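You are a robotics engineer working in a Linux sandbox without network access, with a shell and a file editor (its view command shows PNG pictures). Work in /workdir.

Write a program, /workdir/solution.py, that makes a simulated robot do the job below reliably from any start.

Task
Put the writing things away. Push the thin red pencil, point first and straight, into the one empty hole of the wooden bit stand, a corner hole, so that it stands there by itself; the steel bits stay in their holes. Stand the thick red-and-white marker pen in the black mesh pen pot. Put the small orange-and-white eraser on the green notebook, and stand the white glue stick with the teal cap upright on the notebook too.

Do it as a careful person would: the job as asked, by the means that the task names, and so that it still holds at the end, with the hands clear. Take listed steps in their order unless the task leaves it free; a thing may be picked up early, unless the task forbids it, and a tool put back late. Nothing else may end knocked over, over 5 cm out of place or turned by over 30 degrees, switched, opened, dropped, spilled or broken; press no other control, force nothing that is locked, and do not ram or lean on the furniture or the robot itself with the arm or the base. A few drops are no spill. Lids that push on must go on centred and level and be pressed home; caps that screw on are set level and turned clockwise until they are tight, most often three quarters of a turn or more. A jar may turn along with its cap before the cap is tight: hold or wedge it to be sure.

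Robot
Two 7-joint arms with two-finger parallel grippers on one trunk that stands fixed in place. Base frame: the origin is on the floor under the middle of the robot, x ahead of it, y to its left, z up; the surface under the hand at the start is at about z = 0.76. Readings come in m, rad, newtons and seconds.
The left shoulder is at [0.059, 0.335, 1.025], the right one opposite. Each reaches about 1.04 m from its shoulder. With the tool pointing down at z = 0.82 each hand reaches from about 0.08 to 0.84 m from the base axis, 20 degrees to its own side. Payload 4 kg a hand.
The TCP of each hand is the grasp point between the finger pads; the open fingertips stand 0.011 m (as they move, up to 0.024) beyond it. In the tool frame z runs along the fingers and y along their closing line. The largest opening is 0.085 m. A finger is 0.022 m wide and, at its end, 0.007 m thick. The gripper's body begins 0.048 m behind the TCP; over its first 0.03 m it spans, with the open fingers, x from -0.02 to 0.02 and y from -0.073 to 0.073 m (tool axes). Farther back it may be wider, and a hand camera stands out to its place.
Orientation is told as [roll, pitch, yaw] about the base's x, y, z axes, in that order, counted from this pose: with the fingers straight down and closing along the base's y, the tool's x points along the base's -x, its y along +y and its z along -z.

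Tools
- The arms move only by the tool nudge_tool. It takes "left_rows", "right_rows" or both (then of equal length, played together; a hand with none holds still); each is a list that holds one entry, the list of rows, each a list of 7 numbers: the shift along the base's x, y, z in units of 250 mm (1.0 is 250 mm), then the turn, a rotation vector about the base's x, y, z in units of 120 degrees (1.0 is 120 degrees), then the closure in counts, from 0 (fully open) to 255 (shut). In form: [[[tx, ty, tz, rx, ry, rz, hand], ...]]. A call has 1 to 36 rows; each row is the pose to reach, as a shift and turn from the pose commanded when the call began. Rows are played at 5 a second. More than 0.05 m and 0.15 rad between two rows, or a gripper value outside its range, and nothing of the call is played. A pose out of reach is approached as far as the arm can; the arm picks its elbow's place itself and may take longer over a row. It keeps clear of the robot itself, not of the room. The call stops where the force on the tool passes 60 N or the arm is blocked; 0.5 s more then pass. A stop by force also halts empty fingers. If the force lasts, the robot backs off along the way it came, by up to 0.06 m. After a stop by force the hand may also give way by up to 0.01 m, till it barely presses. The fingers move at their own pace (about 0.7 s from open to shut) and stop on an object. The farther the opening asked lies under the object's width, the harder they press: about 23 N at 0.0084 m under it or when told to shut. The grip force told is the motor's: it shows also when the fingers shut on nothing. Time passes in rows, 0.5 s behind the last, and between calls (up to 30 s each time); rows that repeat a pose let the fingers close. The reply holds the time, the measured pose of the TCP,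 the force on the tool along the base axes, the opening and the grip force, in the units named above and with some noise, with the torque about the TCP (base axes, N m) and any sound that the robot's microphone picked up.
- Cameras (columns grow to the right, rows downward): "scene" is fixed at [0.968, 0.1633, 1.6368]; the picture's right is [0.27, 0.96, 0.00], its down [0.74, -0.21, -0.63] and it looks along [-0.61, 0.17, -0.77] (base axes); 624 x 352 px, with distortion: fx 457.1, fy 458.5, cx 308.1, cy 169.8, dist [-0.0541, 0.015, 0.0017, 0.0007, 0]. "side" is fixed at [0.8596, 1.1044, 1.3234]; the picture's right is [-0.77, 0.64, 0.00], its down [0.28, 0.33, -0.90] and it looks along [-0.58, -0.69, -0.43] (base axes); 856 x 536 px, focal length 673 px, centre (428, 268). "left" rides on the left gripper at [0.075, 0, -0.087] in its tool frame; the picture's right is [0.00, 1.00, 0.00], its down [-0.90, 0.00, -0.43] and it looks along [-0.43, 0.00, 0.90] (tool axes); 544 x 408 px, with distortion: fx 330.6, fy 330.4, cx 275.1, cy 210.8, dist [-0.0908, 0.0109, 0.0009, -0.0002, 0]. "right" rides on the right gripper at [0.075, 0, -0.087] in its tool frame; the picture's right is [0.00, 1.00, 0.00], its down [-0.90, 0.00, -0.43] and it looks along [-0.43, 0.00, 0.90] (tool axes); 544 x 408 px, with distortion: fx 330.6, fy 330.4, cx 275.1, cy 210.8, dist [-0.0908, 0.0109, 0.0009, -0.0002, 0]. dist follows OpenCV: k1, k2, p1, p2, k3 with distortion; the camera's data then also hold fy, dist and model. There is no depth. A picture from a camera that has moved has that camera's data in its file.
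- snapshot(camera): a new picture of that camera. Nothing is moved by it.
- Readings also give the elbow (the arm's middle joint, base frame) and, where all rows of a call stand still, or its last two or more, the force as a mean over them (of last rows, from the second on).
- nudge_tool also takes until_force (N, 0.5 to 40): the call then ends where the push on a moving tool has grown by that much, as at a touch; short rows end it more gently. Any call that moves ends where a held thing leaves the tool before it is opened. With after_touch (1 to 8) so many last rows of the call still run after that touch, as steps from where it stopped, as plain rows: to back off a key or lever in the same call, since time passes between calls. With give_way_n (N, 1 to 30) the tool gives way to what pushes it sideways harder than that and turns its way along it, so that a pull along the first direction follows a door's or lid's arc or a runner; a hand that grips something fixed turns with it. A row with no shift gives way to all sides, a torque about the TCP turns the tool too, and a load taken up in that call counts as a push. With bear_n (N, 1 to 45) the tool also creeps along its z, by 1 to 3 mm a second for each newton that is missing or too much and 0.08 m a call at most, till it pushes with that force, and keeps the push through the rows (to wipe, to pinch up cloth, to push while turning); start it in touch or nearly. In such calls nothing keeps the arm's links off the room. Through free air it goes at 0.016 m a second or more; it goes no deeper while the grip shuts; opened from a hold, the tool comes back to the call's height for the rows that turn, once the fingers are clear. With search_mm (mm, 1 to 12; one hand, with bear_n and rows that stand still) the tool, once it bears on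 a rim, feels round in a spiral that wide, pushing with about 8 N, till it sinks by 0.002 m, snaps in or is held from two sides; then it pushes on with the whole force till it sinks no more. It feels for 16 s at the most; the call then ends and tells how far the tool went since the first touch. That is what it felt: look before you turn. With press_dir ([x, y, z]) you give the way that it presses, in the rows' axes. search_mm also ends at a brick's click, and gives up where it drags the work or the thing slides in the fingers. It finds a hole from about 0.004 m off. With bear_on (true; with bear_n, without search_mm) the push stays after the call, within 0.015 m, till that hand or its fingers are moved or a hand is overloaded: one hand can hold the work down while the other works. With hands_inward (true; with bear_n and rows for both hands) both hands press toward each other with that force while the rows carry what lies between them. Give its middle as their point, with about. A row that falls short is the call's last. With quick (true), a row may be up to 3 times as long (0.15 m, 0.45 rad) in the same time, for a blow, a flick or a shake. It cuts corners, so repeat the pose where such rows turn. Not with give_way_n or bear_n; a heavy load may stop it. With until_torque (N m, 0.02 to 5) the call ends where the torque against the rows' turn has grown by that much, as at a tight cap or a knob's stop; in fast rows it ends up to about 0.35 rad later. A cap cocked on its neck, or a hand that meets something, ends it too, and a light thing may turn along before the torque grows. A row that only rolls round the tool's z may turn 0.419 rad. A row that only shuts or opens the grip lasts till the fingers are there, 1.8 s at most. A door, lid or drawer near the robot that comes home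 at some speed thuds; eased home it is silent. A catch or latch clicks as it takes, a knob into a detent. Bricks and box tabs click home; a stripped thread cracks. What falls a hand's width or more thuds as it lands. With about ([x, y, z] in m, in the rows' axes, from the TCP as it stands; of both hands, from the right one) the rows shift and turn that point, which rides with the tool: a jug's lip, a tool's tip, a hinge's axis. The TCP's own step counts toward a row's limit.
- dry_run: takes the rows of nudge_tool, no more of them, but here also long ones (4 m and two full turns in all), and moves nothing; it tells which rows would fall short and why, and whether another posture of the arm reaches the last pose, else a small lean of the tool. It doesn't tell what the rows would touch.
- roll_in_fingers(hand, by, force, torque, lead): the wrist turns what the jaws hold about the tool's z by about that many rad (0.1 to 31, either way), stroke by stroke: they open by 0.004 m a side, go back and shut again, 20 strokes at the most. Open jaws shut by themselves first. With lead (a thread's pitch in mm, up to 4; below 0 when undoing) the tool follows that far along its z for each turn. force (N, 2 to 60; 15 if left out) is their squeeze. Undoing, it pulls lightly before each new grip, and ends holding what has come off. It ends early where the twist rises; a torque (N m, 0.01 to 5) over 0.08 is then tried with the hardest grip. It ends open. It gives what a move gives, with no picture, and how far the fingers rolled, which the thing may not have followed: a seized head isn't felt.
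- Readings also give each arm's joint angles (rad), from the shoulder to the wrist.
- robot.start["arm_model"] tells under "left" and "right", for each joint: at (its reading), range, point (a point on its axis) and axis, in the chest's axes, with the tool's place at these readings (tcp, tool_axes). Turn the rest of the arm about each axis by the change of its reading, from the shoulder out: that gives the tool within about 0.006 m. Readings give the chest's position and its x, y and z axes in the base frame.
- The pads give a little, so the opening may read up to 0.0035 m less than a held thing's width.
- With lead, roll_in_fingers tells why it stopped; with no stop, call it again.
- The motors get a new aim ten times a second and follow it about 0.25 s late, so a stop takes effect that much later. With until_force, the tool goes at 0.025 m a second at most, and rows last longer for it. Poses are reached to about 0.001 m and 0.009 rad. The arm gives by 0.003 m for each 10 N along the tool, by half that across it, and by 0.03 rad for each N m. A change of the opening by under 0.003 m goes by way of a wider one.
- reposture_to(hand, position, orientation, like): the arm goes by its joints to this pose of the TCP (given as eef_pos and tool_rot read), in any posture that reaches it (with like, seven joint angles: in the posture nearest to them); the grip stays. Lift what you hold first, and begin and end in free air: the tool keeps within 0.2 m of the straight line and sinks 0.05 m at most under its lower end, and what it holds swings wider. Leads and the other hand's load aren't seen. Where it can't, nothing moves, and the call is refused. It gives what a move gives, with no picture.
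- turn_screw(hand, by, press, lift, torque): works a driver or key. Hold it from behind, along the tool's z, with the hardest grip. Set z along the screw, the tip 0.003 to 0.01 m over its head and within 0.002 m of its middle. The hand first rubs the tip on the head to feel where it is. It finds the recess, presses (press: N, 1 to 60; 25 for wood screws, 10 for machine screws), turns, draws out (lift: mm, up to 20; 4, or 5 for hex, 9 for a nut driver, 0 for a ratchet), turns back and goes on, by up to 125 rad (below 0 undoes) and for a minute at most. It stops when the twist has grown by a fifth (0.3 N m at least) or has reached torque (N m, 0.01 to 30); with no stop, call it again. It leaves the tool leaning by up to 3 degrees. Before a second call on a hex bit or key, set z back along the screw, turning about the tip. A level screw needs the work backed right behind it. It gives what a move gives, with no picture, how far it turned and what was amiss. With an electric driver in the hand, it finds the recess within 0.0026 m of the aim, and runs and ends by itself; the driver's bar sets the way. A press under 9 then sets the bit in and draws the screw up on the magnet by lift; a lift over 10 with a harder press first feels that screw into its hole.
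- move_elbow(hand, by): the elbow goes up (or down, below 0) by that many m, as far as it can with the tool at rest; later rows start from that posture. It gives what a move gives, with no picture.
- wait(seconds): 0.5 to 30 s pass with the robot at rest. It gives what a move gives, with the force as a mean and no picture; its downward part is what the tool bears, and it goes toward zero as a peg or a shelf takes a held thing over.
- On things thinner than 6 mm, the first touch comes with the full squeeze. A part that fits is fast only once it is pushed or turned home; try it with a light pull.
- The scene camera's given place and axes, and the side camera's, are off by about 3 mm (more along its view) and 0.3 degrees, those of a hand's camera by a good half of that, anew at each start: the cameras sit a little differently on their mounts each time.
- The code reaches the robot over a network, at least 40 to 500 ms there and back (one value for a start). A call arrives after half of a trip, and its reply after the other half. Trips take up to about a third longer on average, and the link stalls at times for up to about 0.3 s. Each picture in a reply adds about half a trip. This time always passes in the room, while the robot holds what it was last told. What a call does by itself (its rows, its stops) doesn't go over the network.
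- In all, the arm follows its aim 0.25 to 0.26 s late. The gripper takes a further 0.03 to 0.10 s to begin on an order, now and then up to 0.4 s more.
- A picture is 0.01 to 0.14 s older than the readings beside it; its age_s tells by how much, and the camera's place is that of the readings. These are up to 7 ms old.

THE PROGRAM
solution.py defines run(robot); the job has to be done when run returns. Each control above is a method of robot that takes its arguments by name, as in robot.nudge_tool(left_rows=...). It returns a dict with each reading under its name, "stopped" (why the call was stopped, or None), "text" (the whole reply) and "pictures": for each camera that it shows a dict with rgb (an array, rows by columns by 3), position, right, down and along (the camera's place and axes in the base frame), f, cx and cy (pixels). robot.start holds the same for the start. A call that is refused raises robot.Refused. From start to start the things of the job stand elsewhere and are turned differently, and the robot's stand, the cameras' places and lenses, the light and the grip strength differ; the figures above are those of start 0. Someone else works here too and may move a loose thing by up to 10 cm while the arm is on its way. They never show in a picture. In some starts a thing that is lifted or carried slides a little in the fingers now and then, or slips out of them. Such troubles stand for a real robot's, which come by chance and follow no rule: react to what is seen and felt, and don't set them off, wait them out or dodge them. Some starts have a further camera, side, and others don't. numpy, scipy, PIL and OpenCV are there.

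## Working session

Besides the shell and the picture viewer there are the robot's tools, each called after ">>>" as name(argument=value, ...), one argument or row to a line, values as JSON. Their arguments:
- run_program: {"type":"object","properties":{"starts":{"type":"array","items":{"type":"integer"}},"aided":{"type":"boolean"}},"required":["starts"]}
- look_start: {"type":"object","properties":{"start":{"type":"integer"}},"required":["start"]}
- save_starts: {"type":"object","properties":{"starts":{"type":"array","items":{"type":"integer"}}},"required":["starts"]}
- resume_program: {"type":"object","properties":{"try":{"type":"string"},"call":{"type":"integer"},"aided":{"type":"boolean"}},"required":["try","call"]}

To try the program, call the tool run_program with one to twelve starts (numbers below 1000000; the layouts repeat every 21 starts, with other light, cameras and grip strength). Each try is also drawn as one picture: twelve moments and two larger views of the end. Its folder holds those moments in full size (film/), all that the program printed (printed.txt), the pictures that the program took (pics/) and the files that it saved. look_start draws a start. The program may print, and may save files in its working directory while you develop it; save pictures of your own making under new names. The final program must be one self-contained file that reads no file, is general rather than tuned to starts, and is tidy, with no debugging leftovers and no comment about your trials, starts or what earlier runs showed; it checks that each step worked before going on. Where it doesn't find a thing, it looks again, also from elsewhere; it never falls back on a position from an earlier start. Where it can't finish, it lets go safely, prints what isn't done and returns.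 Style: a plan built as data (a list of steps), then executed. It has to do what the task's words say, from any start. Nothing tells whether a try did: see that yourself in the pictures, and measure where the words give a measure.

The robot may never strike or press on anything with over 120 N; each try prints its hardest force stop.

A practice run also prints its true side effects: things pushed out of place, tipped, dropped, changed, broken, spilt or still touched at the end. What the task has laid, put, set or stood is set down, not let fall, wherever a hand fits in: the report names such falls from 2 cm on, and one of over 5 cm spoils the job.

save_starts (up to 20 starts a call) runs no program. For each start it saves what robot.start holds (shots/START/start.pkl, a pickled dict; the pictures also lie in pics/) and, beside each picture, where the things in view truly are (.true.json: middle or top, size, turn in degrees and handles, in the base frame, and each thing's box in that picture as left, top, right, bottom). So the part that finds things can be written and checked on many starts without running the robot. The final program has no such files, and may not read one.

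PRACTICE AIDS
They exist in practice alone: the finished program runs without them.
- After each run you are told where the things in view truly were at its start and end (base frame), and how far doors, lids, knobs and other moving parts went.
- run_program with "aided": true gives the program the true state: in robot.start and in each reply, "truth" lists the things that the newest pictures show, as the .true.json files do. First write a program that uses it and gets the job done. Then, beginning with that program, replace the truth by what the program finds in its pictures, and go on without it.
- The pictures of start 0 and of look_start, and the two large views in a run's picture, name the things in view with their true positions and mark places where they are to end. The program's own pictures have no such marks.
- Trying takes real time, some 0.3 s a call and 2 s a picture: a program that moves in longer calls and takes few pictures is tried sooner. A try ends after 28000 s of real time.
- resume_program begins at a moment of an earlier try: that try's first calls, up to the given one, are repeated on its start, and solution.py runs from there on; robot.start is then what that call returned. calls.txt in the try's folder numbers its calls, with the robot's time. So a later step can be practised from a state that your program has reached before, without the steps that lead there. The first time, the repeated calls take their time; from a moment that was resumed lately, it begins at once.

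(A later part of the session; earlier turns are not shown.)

```bash
cd /workdir && cat src/25_pot.py src/26_stand.py src/28_hand.py src/30_model.py
```

```text
def ring_strength(view, xs, ys, z, radius):
    """For each place of a grid, how clearly a level ring of this radius shows round it."""
    cell = xs[1] - xs[0]
    plane = np.stack([*np.meshgrid(xs, ys, indexing="ij"), np.full((len(xs), len(ys)), z)], -1)
    pixels = view.project(plane)
    shade = cv2.GaussianBlur(sample(cv2.GaussianBlur(view.shade, (0, 0), 0.7), pixels), (0, 0), 0.6)
    dull = 1 - np.max([view.colour[name] for name in ("red", "orange", "wood", "green", "teal")], axis=0)
    seen = cv2.erode(sample(view.open, pixels), np.ones((5, 5)))
    along_x, along_y = np.gradient(shade)
    weight = seen * sample(dull, pixels) / (along_x ** 2 + along_y ** 2 + 0.035 ** 2)
    offsets = np.arange(-int(radius / cell) - 4, int(radius / cell) + 5) * cell
    dx, dy = np.meshgrid(offsets, offsets, indexing="ij")
    ring = np.exp(-0.5 * ((np.hypot(dx, dy) - radius) / 0.0018) ** 2)
    ring, turn = ring / ring.sum(), 2 * np.arctan2(dy, dx)
    return (cv2.filter2D((along_x ** 2 - along_y ** 2) * weight, -1, ring * np.cos(turn), borderType=0)
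            + cv2.filter2D(2 * along_x * along_y * weight, -1, ring * np.sin(turn), borderType=0))


def find_pot(views, near=None, within=0.15, avoid=()):
    """The black pot hardly differs from the table; its rim and its foot show as rings."""
    height, cell = KINDS["pot"].size[0], 0.002
    if near is None:
        xs, ys = np.arange(0.15, 1.1, cell), np.arange(-0.9, 1.1, cell)
    else:
        xs, ys = (np.arange(c - within - 0.05, c + within + 0.05, cell) for c in near[:2])
    total = 0.0
    for view in views:
        rim = ring_strength(view, xs, ys, TABLE + height - 0.002, 0.0385)
        foot = ring_strength(view, xs, ys, TABLE + 0.003, 0.036)
        slack = np.ones((3, 3) if len(views) == 1 else (5, 5))
        strength = np.maximum(0.7 * rim + 0.3 * cv2.dilate(foot, np.ones((3, 3))), 0)
        total = total + cv2.GaussianBlur(cv2.dilate(strength, slack), (0, 0), 1.0)
    for place in avoid:
        total[np.hypot(xs[:, None] - place[0], ys - place[1]) < 0.04] = 0.0
    i, j = np.unravel_index(np.argmax(total), total.shape)
    return Thing("pot", np.array([xs[i], ys[j], TABLE + height / 2]), UP, float(total[i, j]))


def circle(radius, count=12):
    return radius * level(np.linspace(-np.pi, np.pi, count, endpoint=False))


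def disc(radius, step):
    """Points of a square grid within a circle."""
    points = step * grid(*[np.arange(-int(radius / step), int(radius / step) + 1)] * 2)
    return points[np.hypot(*points.T) <= radius]


def fit_holes(view, stand):
    """The stand placed more exactly by its pattern of holes; the score says how clear that is."""
    shade = cv2.GaussianBlur(view.shade, (0, 0), 1.0)
    inner = np.vstack([circle(0.0025, 6), [0.003 * UP, 0.006 * UP]])

    def score(params):
        along = level(params[:, 2])
        frames = np.stack([along, np.cross(UP, along), np.broadcast_to(UP, along.shape)], 1)
        centres = np.column_stack([params[:, :2], np.full(len(params), stand.centre[2])])
        holes = (centres[:, None] + HOLES @ frames)[:, :, None]
        around = view.project(holes + circle(0.009, 8))
        contrast = np.median(sample(shade, around), -1) - sample(shade, view.project(holes + inner)).mean(-1)
        seen = sample(view.open, around).min(-1)
        return (seen * np.tanh(contrast / 0.5) * sample(view.colour["wood"], around).mean(-1) + (1 - seen) * 0.2).mean(-1)

    shifts = grid(np.arange(-0.03, 0.031, 0.003), np.arange(-0.012, 0.013, 0.003), (-0.06, 0.0, 0.06))
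    guesses = np.column_stack([stand.point(shifts * [1, 1, 0])[:, :2], stand.yaw + shifts[:, 2]])
    params, clarity = climb(score, guesses[np.argmax(score(guesses))], [0.001, 0.001, 0.02], shrinks=3)
    return Thing("stand", np.append(params[:2], stand.centre[2]), level(params[2]), clarity)


def emptiness(view, holes):
    """For each hole, how brown it is inside: an empty one shows wood, the others steel."""
    pixels = view.project(holes[:, None] + np.vstack([circle(0.0012, 6) + z * UP for z in (0.0, 0.002, 0.004)]))
    red, blue = (sample(view.rgb[..., channel].astype(np.float32), pixels).sum(1) for channel in (0, 2))
    return (red - blue) / (red + blue + 1)


def centre_hole(view, hole):
    """The middle of the dark disc nearest to where the hole is thought to be, and its contrast."""
    offsets = np.arange(-0.0075, 0.0076, 0.0003)
    places = hole + grid(offsets, offsets, (0.0,))
    inside, outside = (sample(view.shade, view.project(places[:, None] + circle(radius, 24)))
                       for radius in (0.003, 0.005))
    contrast = np.tanh((outside - inside) / 0.5).mean(1)
    return places[np.argmax(contrast)], float(contrast.max())


def edge(positions, profile):
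    """Where a profile falls most steeply."""
    fall = profile[:-8] - profile[8:]
    return np.average(positions[4:-4], weights=np.maximum(fall - 0.4 * fall.max(), 1e-9))


def paint_ends(view, centre, axis):
    """Where the rear and the front end of the pencil's paint seem to be, measured from where the
    pencil is thought to be: two distances along it and two beside it."""
    across = unit(np.cross(axis, view.eye - centre))
    redness, paint_not_metal = (view.rgb.astype(np.float32) @ np.float32(mix) for mix in ([1, -2, 1], [1, -3, 0]))

    def strip(image, lengths, sides, toward=0.0):
        points = lengths[..., None] * axis + sides[..., None] * across + toward * np.cross(across, axis)
        return sample(image, view.project(centre + points))

    sides, stations = np.arange(-0.012, 0.0121, 0.0001), np.linspace(-0.04, 0.05, 10)
    middles = []
    for station in stations:
        profile = strip(redness, station + np.linspace(-0.005, 0.005, 15)[:, None], sides).mean(0)
        middle = sides[np.argmax(np.convolve(profile, np.ones(75), "same"))]
        flanks = [middle + outward * np.arange(0.0017, 0.006, 0.0001) for outward in (-1, 1)]
        middles.append(np.mean([edge(flank, np.interp(flank, sides, profile)) for flank in flanks]))
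    slope, offset = theilslopes(middles, stations, method="joint")[:2]

    def end_of(image, inner, outer):
        def profile(lengths):
            spine = offset + slope * lengths[:, None] + np.linspace(-0.0015, 0.0015, 7)
            return strip(image, lengths[:, None], spine, 0.0036).mean(1)

        outward = np.sign(outer - inner)
        lengths = np.arange(inner, outer, 0.0005 * outward)
        falls = np.convolve(profile(lengths), np.repeat([-0.1, 0.1], 10), "valid")
        if falls.max() < 12:
            raise Setback("the pencil can't be made out between the fingers")
        window = lengths[np.argmax(falls) + 10] + outward * np.arange(-0.004, 0.0041, 0.0001)
        return edge(window, profile(window))

    front = end_of(redness, 0.025, 0.12)
    ends = np.array([end_of(paint_not_metal, front - 0.105, front - 0.152), front])
    return ends, offset + slope * ends


def find_standing(view, name, foot, play, lean, ways_up):
    """The best fit of a rod whose foot is within `play` of a place and whose slope is at most `lean`."""
    kind, fits = KINDS[name], []
    feet, slopes = disc(play, 0.014), disc(lean, 0.7 * kind.size[1] / kind.size[0])
    guesses = np.array([[*place, *slope] for place in feet for slope in slopes])
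    for way_up in ways_up:
        def poses(params):
            axes = unit(np.column_stack([params[:, 2:], np.ones(len(params))]))
            return foot + params[:, :2] @ np.eye(2, 3) + axes * kind.size[0] / 2, way_up * axes

        def score(params):
            allowed = (np.hypot(*params[:, :2].T) <= play) & (np.hypot(*params[:, 2:].T) <= lean)
            return view.match(kind, *poses(params)) * allowed

        steps = kind.size[1] * np.array([0.22, 0.22, 2.0, 2.0])
        params, quality = climb(score, guesses[np.argmax(score(guesses))], steps, shrinks=3)
        fits.append(Thing(name, *(value[0] for value in poses(params[None])), quality))
    return max(fits, key=lambda fit: fit.score)


def find_in_pot(view, pot):
    return find_standing(view, "marker", np.append(pot.centre[:2], TABLE + POT_FLOOR), 0.036, 0.7, (1, -1))


def find_in_hole(view, floor):
    return find_standing(view, "pencil", floor, 0.007, 0.55, (-1,))

# ---------------------------------------------------------------- the hand

MAX_OPENING = 0.085
PAD_HALF_WIDTH = 0.011
CAMERA = np.array([0.075, 0.0, -0.087])
CLEAR_SIGHT = np.array([-0.2, 0.0, 0.98])


def tool_frame(yaw, tilt):
    """Tool axes (columns) with a level closing line. The camera's side faces `yaw`; with
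    `tilt` above 0 the fingers point that way too and the camera is on top."""
    yaw, tilt = np.broadcast_arrays(yaw, tilt)
    ahead, tilt = level(yaw), tilt[..., None]
    x, z = np.cos(tilt) * ahead + np.sin(tilt) * UP, np.sin(tilt) * ahead - np.cos(tilt) * UP
    return np.stack([x, np.cross(z, x), z], -1)


def fingertip(opening):
    """How far the fingertips stand beyond the TCP."""
    return float(np.interp(opening, [0.0, 0.018, 0.031, 0.045, 0.065, 0.085],
                           [0.0243, 0.0242, 0.0234, 0.0218, 0.0177, 0.011]))


def finger_corners(opening):
    """Corner sets, in the tool frame, of the parts of the fingers that the hand's camera sees."""
    tip, gap = fingertip(opening), opening / 2
    pad = grid((-0.012, 0.012), (gap - 0.001, gap + 0.009), (tip + 0.001, tip - 0.04))
    joint = grid((-0.014, 0.014), (gap, gap + 0.018), (tip - 0.028, tip - 0.06))
    link = np.vstack([grid((-0.015, 0.015), (gap + 0.012, gap + 0.026), (tip - 0.038,)),
                      grid((-0.02, 0.02), (0.004, 0.075), (-0.055,))])
    return [part * [1, side, 1] for part in (pad, joint, link) for side in (-1, 1)]


def hand_balls(opening):
    """Balls (x, y, z, radius) in the tool frame that enclose the hand up to the wrist."""
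    tip, gap = fingertip(opening), opening / 2
    finger = np.array([[0, gap + 0.001, tip - 0.010, 0.010], [0, gap + 0.003, tip - 0.028, 0.012],
                       [0, gap + 0.015, tip - 0.050, 0.016], [0, gap / 2 + 0.034, -0.060, 0.020]])
    body = [[0, 0, -0.088, 0.040], [0, 0, -0.130, 0.045], [0, 0, -0.170, 0.055], [0, 0, -0.220, 0.050],
            [0, 0, -0.265, 0.050], [0, 0, -0.310, 0.060], [0.083, 0, -0.100, 0.028], [-0.048, 0, -0.110, 0.030]]
    return np.vstack([finger, finger * [1, -1, 1, 1], body])


def pose_of(position, yaw, tilt):
    """Poses are rows of five numbers: the TCP's place, yaw and tilt."""
    position, yaw, tilt = np.asarray(position, float), np.asarray(yaw, float), np.asarray(tilt, float)
    return np.stack(np.broadcast_arrays(*np.moveaxis(position, -1, 0), yaw, tilt), -1)


def axes_of(poses):
    return tool_frame(poses[..., 3], poses[..., 4])


def pose_with(local, at, yaw, tilt):
    """The pose(s) that bring a point of the tool frame to the place `at`."""
    return pose_of(at - tool_frame(yaw, tilt) @ np.asarray(local, float), yaw, tilt)


def moved(poses, up=0.0, back=0.0, aside=0.0, across=0.0):
    """Poses raised, drawn back along the fingers, or shifted level toward the camera's side
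    or along the closing line."""
    shift = up * UP + axes_of(poses) @ [0.0, across, -back] + aside * level(poses[..., 3])
    return pose_of(poses[..., :3] + shift, poses[..., 3], poses[..., 4])


def looking_at(point, yaw, tilt, distance):
    """The pose(s) from which the hand's camera sees a point clear of the fingers."""
    return pose_with(CAMERA + distance * CLEAR_SIGHT, point, yaw, tilt)


@dataclass
class Load:
    """What a hand holds, in the tool frame. `down` is to point down when it is put away."""
    name: str
    centre: np.ndarray
    axis: np.ndarray
    down: np.ndarray
    width: float

    @property
    def foot(self):
        return self.centre + self.down * KINDS[self.name].size[0 if abs(self.down @ self.axis) > 0.7 else 2] / 2

    @property
    def tilt(self):
        """The tool's tilt at which it is the right way up."""
        return float(np.arctan2(-self.down[0], self.down[2]))

    def balls(self):
        length, width, _ = KINDS[self.name].size
        spine = self.centre + np.linspace(-1, 1, 5)[:, None] * self.axis * (length - width) / 2
        return np.column_stack([spine, np.full(5, width / 2)])

    def corners(self):
        balls = self.balls()
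        return (balls[[0, -1], None, :3] + grid(*[(-1, 1)] * 3) * (balls[0, 3] + 0.001)).reshape(-1, 3)


# ---------------------------------------------------------------- choosing poses and routes

UPPER_ARM, FOREARM, WRIST_TO_TCP = 0.4208, 0.3143, 0.3095
JOINT_SIGNS = {"left": np.array([-1, 1, 1, 1, 1, 1, 1]), "right": np.array([1, 1, -1, 1, -1, 1, -1])}
# Lowest and highest angles: shoulder swing (outward), elbow, forearm roll, wrist, tool roll.
EASY = np.array([[-0.8, 0.6, -1.8, 0.5, -2.4], [1.8, 2.2, 1.8, 1.7, 2.4]])
UTMOST = np.array([[-1.5, 0.2, -2.8, 0.12, -3.4], [2.4, 2.5, 2.8, 1.98, 3.4]])
RULED_OUT = 100.0           # costs are counted in seconds; this much means "not this way"
SPEED, TURN_SPEED = 0.22, 0.66
CRUISE = TABLE + 0.11       # on the way, hand and load stay above this ...
BERTH = 0.03                # ... and this far from every known thing
YAWS = np.linspace(-np.pi, np.pi, 24, endpoint=False)


def posture(shoulder, poses):
    """Joint angles, elbow and wrist of the arm with its elbow up."""
    axes = axes_of(poses)
    wrist = poses[..., :3] - WRIST_TO_TCP * axes[..., 2]
    way = wrist - shoulder
    reach = np.linalg.norm(way, axis=-1)
    cosine = (reach ** 2 - UPPER_ARM ** 2 - FOREARM ** 2) / (2 * UPPER_ARM * FOREARM)
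    bend = np.arccos(np.clip(cosine, -1, 1)) - np.maximum(cosine - 1, 0)
    swing = np.arctan2(way[..., 1], way[..., 0])
    lean = np.arccos(way[..., 2] / reach) - np.arctan2(FOREARM * np.sin(bend), UPPER_ARM + FOREARM * np.cos(bend))
    forearm = tool_frame(swing, np.pi - lean - bend) * [-1, -1, 1]
    hand = np.swapaxes(forearm, -1, -2) @ axes * [-1, -1, 1]
    angles = [swing, lean, np.zeros_like(lean), bend, np.arctan2(hand[..., 1, 2], hand[..., 0, 2]),
              np.arccos(np.clip(hand[..., 2, 2], -1, 1)), np.arctan2(hand[..., 2, 1], -hand[..., 2, 0])]
    return np.stack(angles, -1), wrist - FOREARM * forearm[..., 2], wrist


def strain(shoulder, angles):
    """The cost of postures near the ends of the joints' ranges."""
    angles = angles[..., [0, 3, 4, 5, 6]] * [np.sign(shoulder[1]), 1, 1, 1, 1]
    excess = np.maximum(((angles[..., None, :] - EASY) / (UTMOST - EASY)).max(-2), 0)
    return (5 * excess ** 2 + RULED_OUT * ramp(excess, 1.0, 1.1)).sum(-1)


def placed(shoulder, poses, balls):
    """Middles and radii of the tool's balls and of the forearm's at these poses."""
    _, elbow, wrist = posture(shoulder, poses)
    middles = poses[..., None, :3] + balls[:, :3] @ np.swapaxes(axes_of(poses), -1, -2)
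    forearm = wrist[..., None, :] + np.array([[0.25], [0.5], [0.75]]) * (elbow - wrist)[..., None, :]
    return np.concatenate([middles, forearm], -2), np.append(balls[:, 3], [0.055] * 3)


def posts_of(thing):
    """Upright cylinders (x, y, radius, top) that enclose a thing."""
    length, width, _ = thing.kind.size
    if thing.upright:
        return [[*thing.centre[:2], thing.kind.sway + (width + length * thing.slope) / 2, thing.top]]
    if thing.name == "notebook":
        return [[*thing.point([x, y, 0])[:2], 0.038, thing.top] for x, y in grid((-0.072, 0, 0.072), (-0.043, 0.043))]
    along = np.linspace(-1, 1, int(length / 0.03) + 1) * (length - width) / 2
    top = thing.top + (BIT_HEIGHT if thing.name == "stand" else 0.0)
    return [[*(thing.centre + x * thing.axis)[:2], 0.55 * width, top] for x in along]


def gaps(middles, radii, posts):
    """Each ball's distance from the nearest post."""
    beside = np.hypot(middles[..., :1] - posts[:, 0], middles[..., 1:2] - posts[:, 1]) - posts[:, 2]
    above = middles[..., 2:] - posts[:, 3]
    outside = np.hypot(np.maximum(beside, 0), np.maximum(above, 0))
    return (outside + np.minimum(np.maximum(beside, above), 0)).min(-1) - radii


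def pose_cost(shoulder, poses, balls, posts):
    """The cost of poses that strain the arm or bring it close to things."""
    gap = gaps(*placed(shoulder, poses, balls), posts).min(-1)
    return (strain(shoulder, posture(shoulder, poses)[0])
            + 10 * ramp(gap, BERTH, 0.0) ** 2 + RULED_OUT * ramp(gap, 0.002, -0.004))


def duration(steps):
    """How long the arm takes for these changes of pose."""
    return np.maximum(np.linalg.norm(steps[..., :3], axis=-1) / SPEED,
                      np.linalg.norm(steps[..., 3:], axis=-1) / TURN_SPEED)


def nearest_turn(poses, start):
    """The same poses with their yaw counted the short way round from `start`."""
    return pose_of(poses[..., :3], start[..., 3] + wrap(poses[..., 3] - start[..., 3]), poses[..., 4])


def wound(shoulder, poses, start, roll=None):
    """The same poses with their yaw counted the way round that the last joint, now at `roll`,
    can go from `start`."""
    before, after = posture(shoulder, start)[0], posture(shoulder, poses)[0]
    roll = before[6] if roll is None else roll + wrap(before[6] - roll)
    nearest = roll + wrap(after[..., 6] - roll)
    turn = after[..., 0] - before[0] + roll - np.where(np.abs(nearest) < 3.25, nearest, after[..., 6])
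    return nearest_turn(poses, pose_of(poses[..., :3], start[3] + turn, 0.0))


def route_cost(shoulder, roll, routes, balls, posts):
    """The cost of routes of equally many corners; `roll` is the last joint's present angle."""
    steps = np.diff(routes, axis=1)
    share = np.linspace(0, 1, 12, endpoint=False)[:, None]
    poses = (routes[:, :-1, None] + share * steps[:, :, None]).reshape(len(routes), -1, 5)
    poses = np.concatenate([poses, routes[:, -1:]], 1)
    angles = np.unwrap(posture(shoulder, poses)[0], axis=1)
    angles[..., 6] += 2 * np.pi * np.round((roll - angles[:, :1, 6]) / (2 * np.pi))
    strains = strain(shoulder, angles)
    middles, radii = placed(shoulder, poses, balls)
    gap, height = gaps(middles, radii, posts), middles[..., 2] - radii
    least_gap, least_height = BERTH, CRUISE
    for end in (slice(0, 1), slice(-1, None)):
        away = middles - middles[:, end]
        least_gap = np.minimum(least_gap, gap[:, end] - 0.002 + 0.25 * np.linalg.norm(away, axis=-1))
        least_height = np.minimum(least_height, height[:, end] - 0.004 + 0.7 * np.linalg.norm(away[..., :2], axis=-1))
    closeness = np.maximum(least_gap - gap, 0).max((1, 2)) + 0.4 * np.maximum(least_height - height, 0).max((1, 2))
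    length = duration(steps).sum(1) + 2 * np.linalg.norm(steps[..., :3], axis=-1).sum(1)
    return length + np.maximum(strains.max(1) - strains[:, 0], strains[:, -1]) + RULED_OUT * closeness / 0.015


def best_route(start, goal, cost):
    """Bends the straight way at two corners for as long as that lowers its cost."""
    rng = np.random.default_rng(0)
    route = np.linspace(start, goal, 4)
    raised = np.array([[start, moved(start, up=up), moved(goal, up=max(start[2] + up - goal[2], 0)), goal]
                       for up in (0.03, 0.06, 0.1, 0.15, 0.2, 0.26)])
    trials = np.concatenate([route[None], raised])
    for spread in (1.0, 1.0, 0.7, 0.7, 0.5, 0.5, 0.3, 0.3, 0.2):
        costs = cost(trials)
        route = trials[np.argmin(costs)]
        trials = np.repeat(route[None], 40, 0)
        changes = rng.normal(size=(36, 2, 5)) * (rng.random((36, 2, 5)) < 0.3)
        trials[4:, 1:3] += changes * spread * [0.05, 0.05, 0.07, 0.6, 0.4]
        trials[1:4] += np.array([0.15, 0.4, 1.0])[:, None, None] * (np.linspace(start, goal, 4) - route)
    return route, float(costs.min())
```

```bash
cd /workdir && cat src/40_arm.py src/50_desk.py
```

```text
# ---------------------------------------------------------------- moving

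ROW_TIME = 0.2
ROW_UNITS = np.repeat([0.25, np.radians(120)], 3)
TOOL_AT_REST = np.diag([-1.0, 1.0, -1.0])   # the tool's axes at roll, pitch and yaw 0
SHUT = 0.0
TOUCH = 3.0                                 # newtons


def spread_along(corners, shares):
    """Poses at these shares of the time that a route takes."""
    times = np.append(0, np.cumsum(duration(np.diff(corners, axis=0)) + 1e-6))
    return np.column_stack([np.interp(shares * times[-1], times, values) for values in corners.T])


class Arm:
    """One arm with its hand and camera."""

    def __init__(self, robot, hand):
        self.robot, self.hand, self.reading = robot, hand, robot.start
        chest = np.array(robot.start["chest position"])
        base = np.array(robot.start["arm_model"][hand]["point"][0])
        self.shoulder = chest + [base[0], base[1], 0.0] @ np.array(robot.start["chest axes"])
        self.opening = MAX_OPENING
        self.load = None

    def read(self, name):
        return np.array(self.reading[f"{self.hand}_{name}"], float)

    @property
    def position(self):
        return self.read("eef_pos")

    @property
    def axes(self):
        return Rotation.from_euler("xyz", self.read("tool_rot")).as_matrix() @ TOOL_AT_REST

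    @property
    def pose(self):
        axes = self.axes
        return pose_of(self.position, np.arctan2(axes[0, 1], -axes[1, 1]), np.arctan2(axes[2, 0], -axes[2, 2]))

    @property
    def roll(self):
        return JOINT_SIGNS[self.hand][6] * self.read("joint angles")[6]

    def in_room(self, local):
        return self.position + np.asarray(local) @ self.axes.T

    def in_tool(self, point):
        return (point - self.position) @ self.axes

    def is_at(self, pose, distance, angle):
        miss = nearest_turn(pose, self.pose) - self.pose
        return np.linalg.norm(miss[:3]) < distance and np.linalg.norm(miss[3:]) < angle

    def balls(self):
        if self.load is None:
            return hand_balls(self.opening)
        return np.vstack([hand_balls(self.load.width), self.load.balls()])

    def view(self, picture=None):
        """What the hand's camera sees past the fingers and their load."""
        picture = picture or self.robot.snapshot(camera=self.hand)["pictures"][self.hand]
        covered = finger_corners(float(self.read("width"))) + ([self.load.corners()] if self.load else [])
        return View(picture, [self.in_room(corners) for corners in covered])

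    def changes(self, poses):
        """The shifts and turns that lead through these poses; the turns may grow past half a circle."""
        turns = Rotation.from_matrix(axes_of(poses) @ self.axes.T).as_rotvec()
        for before, turn in zip(turns, turns[1:]):
            if np.linalg.norm(turn - before) > np.pi:
                turn -= 2 * np.pi * unit(turn)
        return np.hstack([poses[:, :3] - self.position, turns])

    def rows(self, changes):
        closure = min(round((MAX_OPENING - self.opening) * 3000), 255)
        return {f"{self.hand}_rows": [[[*row, closure] for row in (changes / ROW_UNITS).tolist()]]}

    def call(self, control, **arguments):
        """Makes a move, checks that the load is still there and tells whether the move was stopped."""
        try:
            self.reading = control(**arguments)
        except self.robot.Refused as refusal:
            raise Setback(f"a move was refused: {refusal}") from None
        if self.load and self.read("width") < 0.55 * self.load.width:
            name, self.load = self.load.name, None
            raise Slipped(f"the {name} slipped out of the fingers")
        return bool(self.reading["stopped"])

    def nudge(self, changes, **options):
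        return self.call(self.robot.nudge_tool, **self.rows(changes), **options)

    def corners(self, poses):
        corners = np.array([self.pose, *poses])
        corners[:, 3] = np.unwrap(corners[:, 3])
        return corners

    def follow(self, *poses):
        """Goes through these poses in straight lines, starting and ending gently."""
        corners = self.corners(poses)
        count = int(np.ceil(duration(np.diff(corners, axis=0)).sum() / ROW_TIME - 1.4))
        pace = np.array([0.5] + [1.0] * max(count, 0) + [0.65, 0.3, 0.08])
        way = spread_along(corners, np.cumsum(pace) / pace.sum())
        turned = np.linalg.norm(np.diff(way[:, 3:], axis=0), axis=1).sum()
        for part in np.array_split(way, max(len(way) // 36, int(turned / 2.8)) + 1):
            if self.nudge(self.changes(part)):
                raise Setback(f"the {self.hand} arm was stopped on its way")
        if not self.is_at(corners[-1], 0.008, 0.05):
            raise Setback(f"the {self.hand} arm fell short of its goal")

    def lower(self, pose, step):
        """Goes down to a pose in small steps, first lining up with it, and tells whether it met something."""
        drop = self.position[2] - pose[2]
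        count = int(np.clip(np.ceil(drop / step), 1, 35))
        way = np.array([moved(pose, up=drop * share) for share in np.linspace(1, 0, count + 1)])
        return self.nudge(self.changes(way), until_force=TOUCH)

    def edge(self, shift, turn=(0.0, 0.0, 0.0), about=None):
        """Makes a small shift, and a small turn (a rotation vector) about a point."""
        options = {} if about is None else {"about": (about - self.position).tolist()}
        self.nudge(np.outer([0.3, 0.6, 0.85, 1.0, 1.0], [*shift, *turn]), **options)

    def set_fingers(self, opening):
        self.opening = opening
        self.nudge(np.zeros((1, 6)))

    def reaches(self, *poses):
        """Asks the robot whether the arm can go through these poses from where it is."""
        way = spread_along(self.corners(poses), np.linspace(0, 1, 37)[1:])
        try:
            return "fall short" not in self.robot.dry_run(**self.rows(self.changes(way)))["text"]
        except self.robot.Refused:
            return False

    def travel(self, goal, posts, then=()):
        """Goes round the posts to a pose from which the poses `then` can be reached.
        Tells whether there was such a way."""
        start, balls, roll = self.pose, self.balls(), self.roll
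        route, cost = best_route(start, wound(self.shoulder, goal, start, roll),
                                 lambda routes: route_cost(self.shoulder, roll, routes, balls, posts))
        way = spread_along(route, np.linspace(0, 1, 61)[1:])
        if cost > RULED_OUT or not self.reaches(*way, *then):
            return False
        self.follow(*way)
        return True

    def unwind(self):
        """Rises as far as it can, then goes by the joints into an easy posture in front of the shoulder."""
        easy = pose_of([self.shoulder[0] + 0.4, self.shoulder[1], TABLE + 0.42], 0.0, 0.0)
        raised = moved(self.pose, up=max(easy[2] - self.position[2], 0.0))
        inward = pose_of((raised[:3] + easy[:3]) / 2, *raised[3:])
        with suppress(Setback):
            self.follow(moved(self.pose, up=0.6 * (raised[2] - self.position[2])), inward)
        if self.position[2] > easy[2] - 0.08:
            self.call(self.robot.reposture_to, hand=self.hand, position=easy[:3].tolist(),
                      orientation=Rotation.from_matrix(axes_of(easy) @ TOOL_AT_REST).as_euler("xyz").tolist(),
                      like=(JOINT_SIGNS[self.hand] * posture(self.shoulder, easy)[0]).tolist())


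# ---------------------------------------------------------------- knowing where things are

SURE = {"pot": 0.45, **{name: 0.76 for name in KINDS if name != "pot"}}    # scores that settle a close look
CHANGE_OF_HAND = 8.0
VANTAGES = ((0.45, 0.3), (0.45, 0.75), (0.8, 0.45), (0.8, 0.0), (0.45, -0.1), (0.5, -0.5))


class Desk:
    """The robot's two arms and all that it knows about the things on the table."""

    def __init__(self, robot):
        self.robot = robot
        self.arms = {hand: Arm(robot, hand) for hand in HANDS}
        self.arm = None         # the one at work
        self.things = {}
        self.sure = set()       # seen well by a hand's camera
        self.put_away = set()
        self.last_seen = {}
        self.mistaken = {name: [] for name in KINDS}
        self.hole = None        # the empty one, in the stand's own frame
        self.failed = []        # (hand, pose) that could not be reached or did not work
        self.taken_with = None  # the grip in which the load was picked up from where it lay
        self.pencil_floor = None    # where the pencil's point was left in the hole
        self.watch = None       # follows the pencil while it is held
        pictures = robot.start["pictures"]
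        self.fixed_cameras = [camera for camera in pictures if camera not in HANDS]
        for hand, arm in self.arms.items():
            self.notice(arm.view(pictures[hand]), KINDS)
        self.survey([self.arms[camera].view(picture) if camera in HANDS else View(picture)
                     for camera, picture in pictures.items()], [name for name in KINDS if name not in self.sure])

    def posts(self, *without):
        """All that is to be kept clear of, the robot's own columns included."""
        columns = [[*arm.shoulder[:2], 0.06, arm.shoulder[2] + 0.06] for arm in self.arms.values()]
        return np.array([[0.0, 0.0, 0.05, 2.0], *columns,
                         *(post for name, thing in self.things.items() if name not in without
                           for post in posts_of(thing))])

    def sight(self, view, name, near=None):
        """The best fit of a thing that is still about, standing or lying, on the table or the notebook."""
        avoid = self.mistaken[name] if near is None else ()
        if name == "pot":
            return find_pot([view], near, avoid=avoid)
        fits = [find(view, name, TABLE, upright, near, avoid=avoid) for upright in ((1, 0) if name == "glue" else (0,))]
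        if name == "pencil" and self.pencil_floor is not None:
            fits.append(find_in_hole(view, self.pencil_floor))
        fit = max(filter(None, fits), key=lambda fit: fit.score + 0.12 * fit.upright, default=None)
        notebook = self.things.get("notebook")
        on_table = fit and fit.foot < TABLE + 0.001 and name not in ("notebook", "stand")
        if on_table and notebook and notebook.inset(fit.centre) > 0:
            return find(view, name, notebook.top, int(fit.upright), fit.centre, 0.06)
        return fit

    def believe(self, thing):
        old = self.things.get(thing.name)
        if thing.name in ("stand", "notebook") and old and thing.axis @ old.axis < 0:
            thing = replace(thing, axis=-thing.axis)
        self.things[thing.name] = thing
        self.last_seen[thing.name] = thing.centre

    def forget(self, name):
        self.things.pop(name, None)
        self.sure.discard(name)
        self.put_away.discard(name)
        if name == "stand":
            self.hole = None

    def notice(self, view, names):
        """Takes in those of these things that a hand's camera shows whole and beyond doubt."""
        for name in names:
            known = self.things.get(name)
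            if known and view.shows(outline_of(known)) < 0.9 or name == "stand" and self.hole is not None:
                continue
            fit = self.sight(view, name, known and known.centre)
            if fit and fit.score > SURE[name] + (0.0 if known else 0.08) and view.shows(outline_of(fit)) > 0.9:
                self.believe(fit)
                self.sure.add(name)

    def survey(self, views, names):
        """Takes for each thing the place that most of these pictures agree on."""
        for name in names:
            if name == "pot":
                pot = find_pot(views, avoid=self.mistaken[name])
                fits = [pot] if pot.score > 0.25 * len(views) ** 0.7 else []
            else:
                fits = [fit for fit in (self.sight(view, name) for view in views) if fit and fit.score > FOUND + 0.05]
            if fits:
                self.believe(max(fits, key=lambda fit: fit.score + sum(
                    other.score - FOUND for other in fits if apart(fit.centre, other.centre) < 0.04)))

    def fixed_views(self):
        return [View(self.robot.snapshot(camera=camera)["pictures"][camera]) for camera in self.fixed_cameras]

    def locate(self, name, sure=False):
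        """A thing's place. If it isn't known, it is looked for: where it last was, then all over."""
        places = [np.array([*place, TABLE]) for place in VANTAGES]
        places = [None] + ([self.last_seen[name]] if name in self.last_seen else []) + places
        while True:
            if name in self.things and sure and name not in self.sure:
                self.look_at(self.things[name].centre, 0.3)
                if not self.look_again(name):
                    self.mistaken[name].append(self.last_seen[name])
            if name in self.things:
                return self.things[name]
            if not places:
                self.mistaken[name].clear()
                raise Setback(f"the {name} is nowhere to be seen")
            place = places.pop(0)
            if place is None:
                self.survey(self.fixed_views(), [name])
            else:
                self.look_at(place, 0.42)
                self.survey([self.arm.view()], [name])

    def look_again(self, name, others=True):
        """Looks for a thing near its known place with the working hand; forgets it if it isn't there."""
        view = self.arm.view()
        fit = self.sight(view, name, self.things[name].centre)
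        hidden = 1 - view.shows(outline_of(fit)) if fit else 1.0
        if hidden > 0.6 or fit.score < SURE[name] * (1 - (1.0 if name == "pot" else 0.25) * hidden):
            self.forget(name)
            return None
        self.believe(fit)
        self.sure.add(name)
        if others:
            self.notice(view, [other for other in self.things if other != name and other not in self.put_away])
        return view

    def effort(self, hand, poses):
        """The cost of getting a hand to these poses, and of trying again what has failed."""
        arm = self.arms[hand]
        cost = duration(wound(arm.shoulder, poses, arm.pose, arm.roll) - arm.pose)
        if self.arm and hand != self.arm.hand:
            cost = cost + CHANGE_OF_HAND
        for failed_hand, pose in self.failed:
            if failed_hand == hand:
                cost = cost + 15 * ramp(duration(nearest_turn(poses, pose) - pose), 0.9, 0.0)
        return cost

    def use(self, hand):
        """Sets one arm to work, after parking the other."""
        if self.arm is not self.arms[hand]:
            self.park(self.arms[HANDS[1 - HANDS.index(hand)]])
            self.arm = self.arms[hand]
        return self.arm

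    def pose_costs(self, arm, poses):
        return pose_cost(arm.shoulder, poses, arm.balls(), self.posts())

    def park(self, arm):
        poses = pose_of(arm.shoulder + [0.17, 0.45 * np.sign(arm.shoulder[1]), 0.03], YAWS, 0.0)
        self.go(arm, poses, self.pose_costs(arm, poses))

    def go(self, arm, poses, costs=0.0, then=lambda choice: ()):
        """Takes an arm to the cheapest of these poses that it can reach; `then` gives the poses
        that it must be able to go on to from there."""
        poses = np.atleast_2d(poses)
        for attempt in range(5):
            if attempt == 3:
                arm.unwind()
            choice = np.argmin(costs + self.effort(arm.hand, poses))
            if arm.travel(poses[choice], self.posts(), then(choice)):
                return
            self.failed.append((arm.hand, poses[choice]))
        raise Setback(f"the {arm.hand} arm finds no way there")

    def look_at(self, point, distance, tilts=(0.0, 0.2, 0.45, 0.7, 0.9)):
        """Brings a hand's camera to the most convenient of these views of a point."""
        poses = looking_at(point, *grid(YAWS, tilts).T, distance)
        hands = [self.arm.hand] if self.arm and self.arm.load else HANDS
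        costs = {hand: self.pose_costs(self.arms[hand], poses) + 2 * poses[:, 4] for hand in hands}
        hand = min(hands, key=lambda hand: np.min(costs[hand] + self.effort(hand, poses)))
        self.go(self.use(hand), poses, costs[hand])
```

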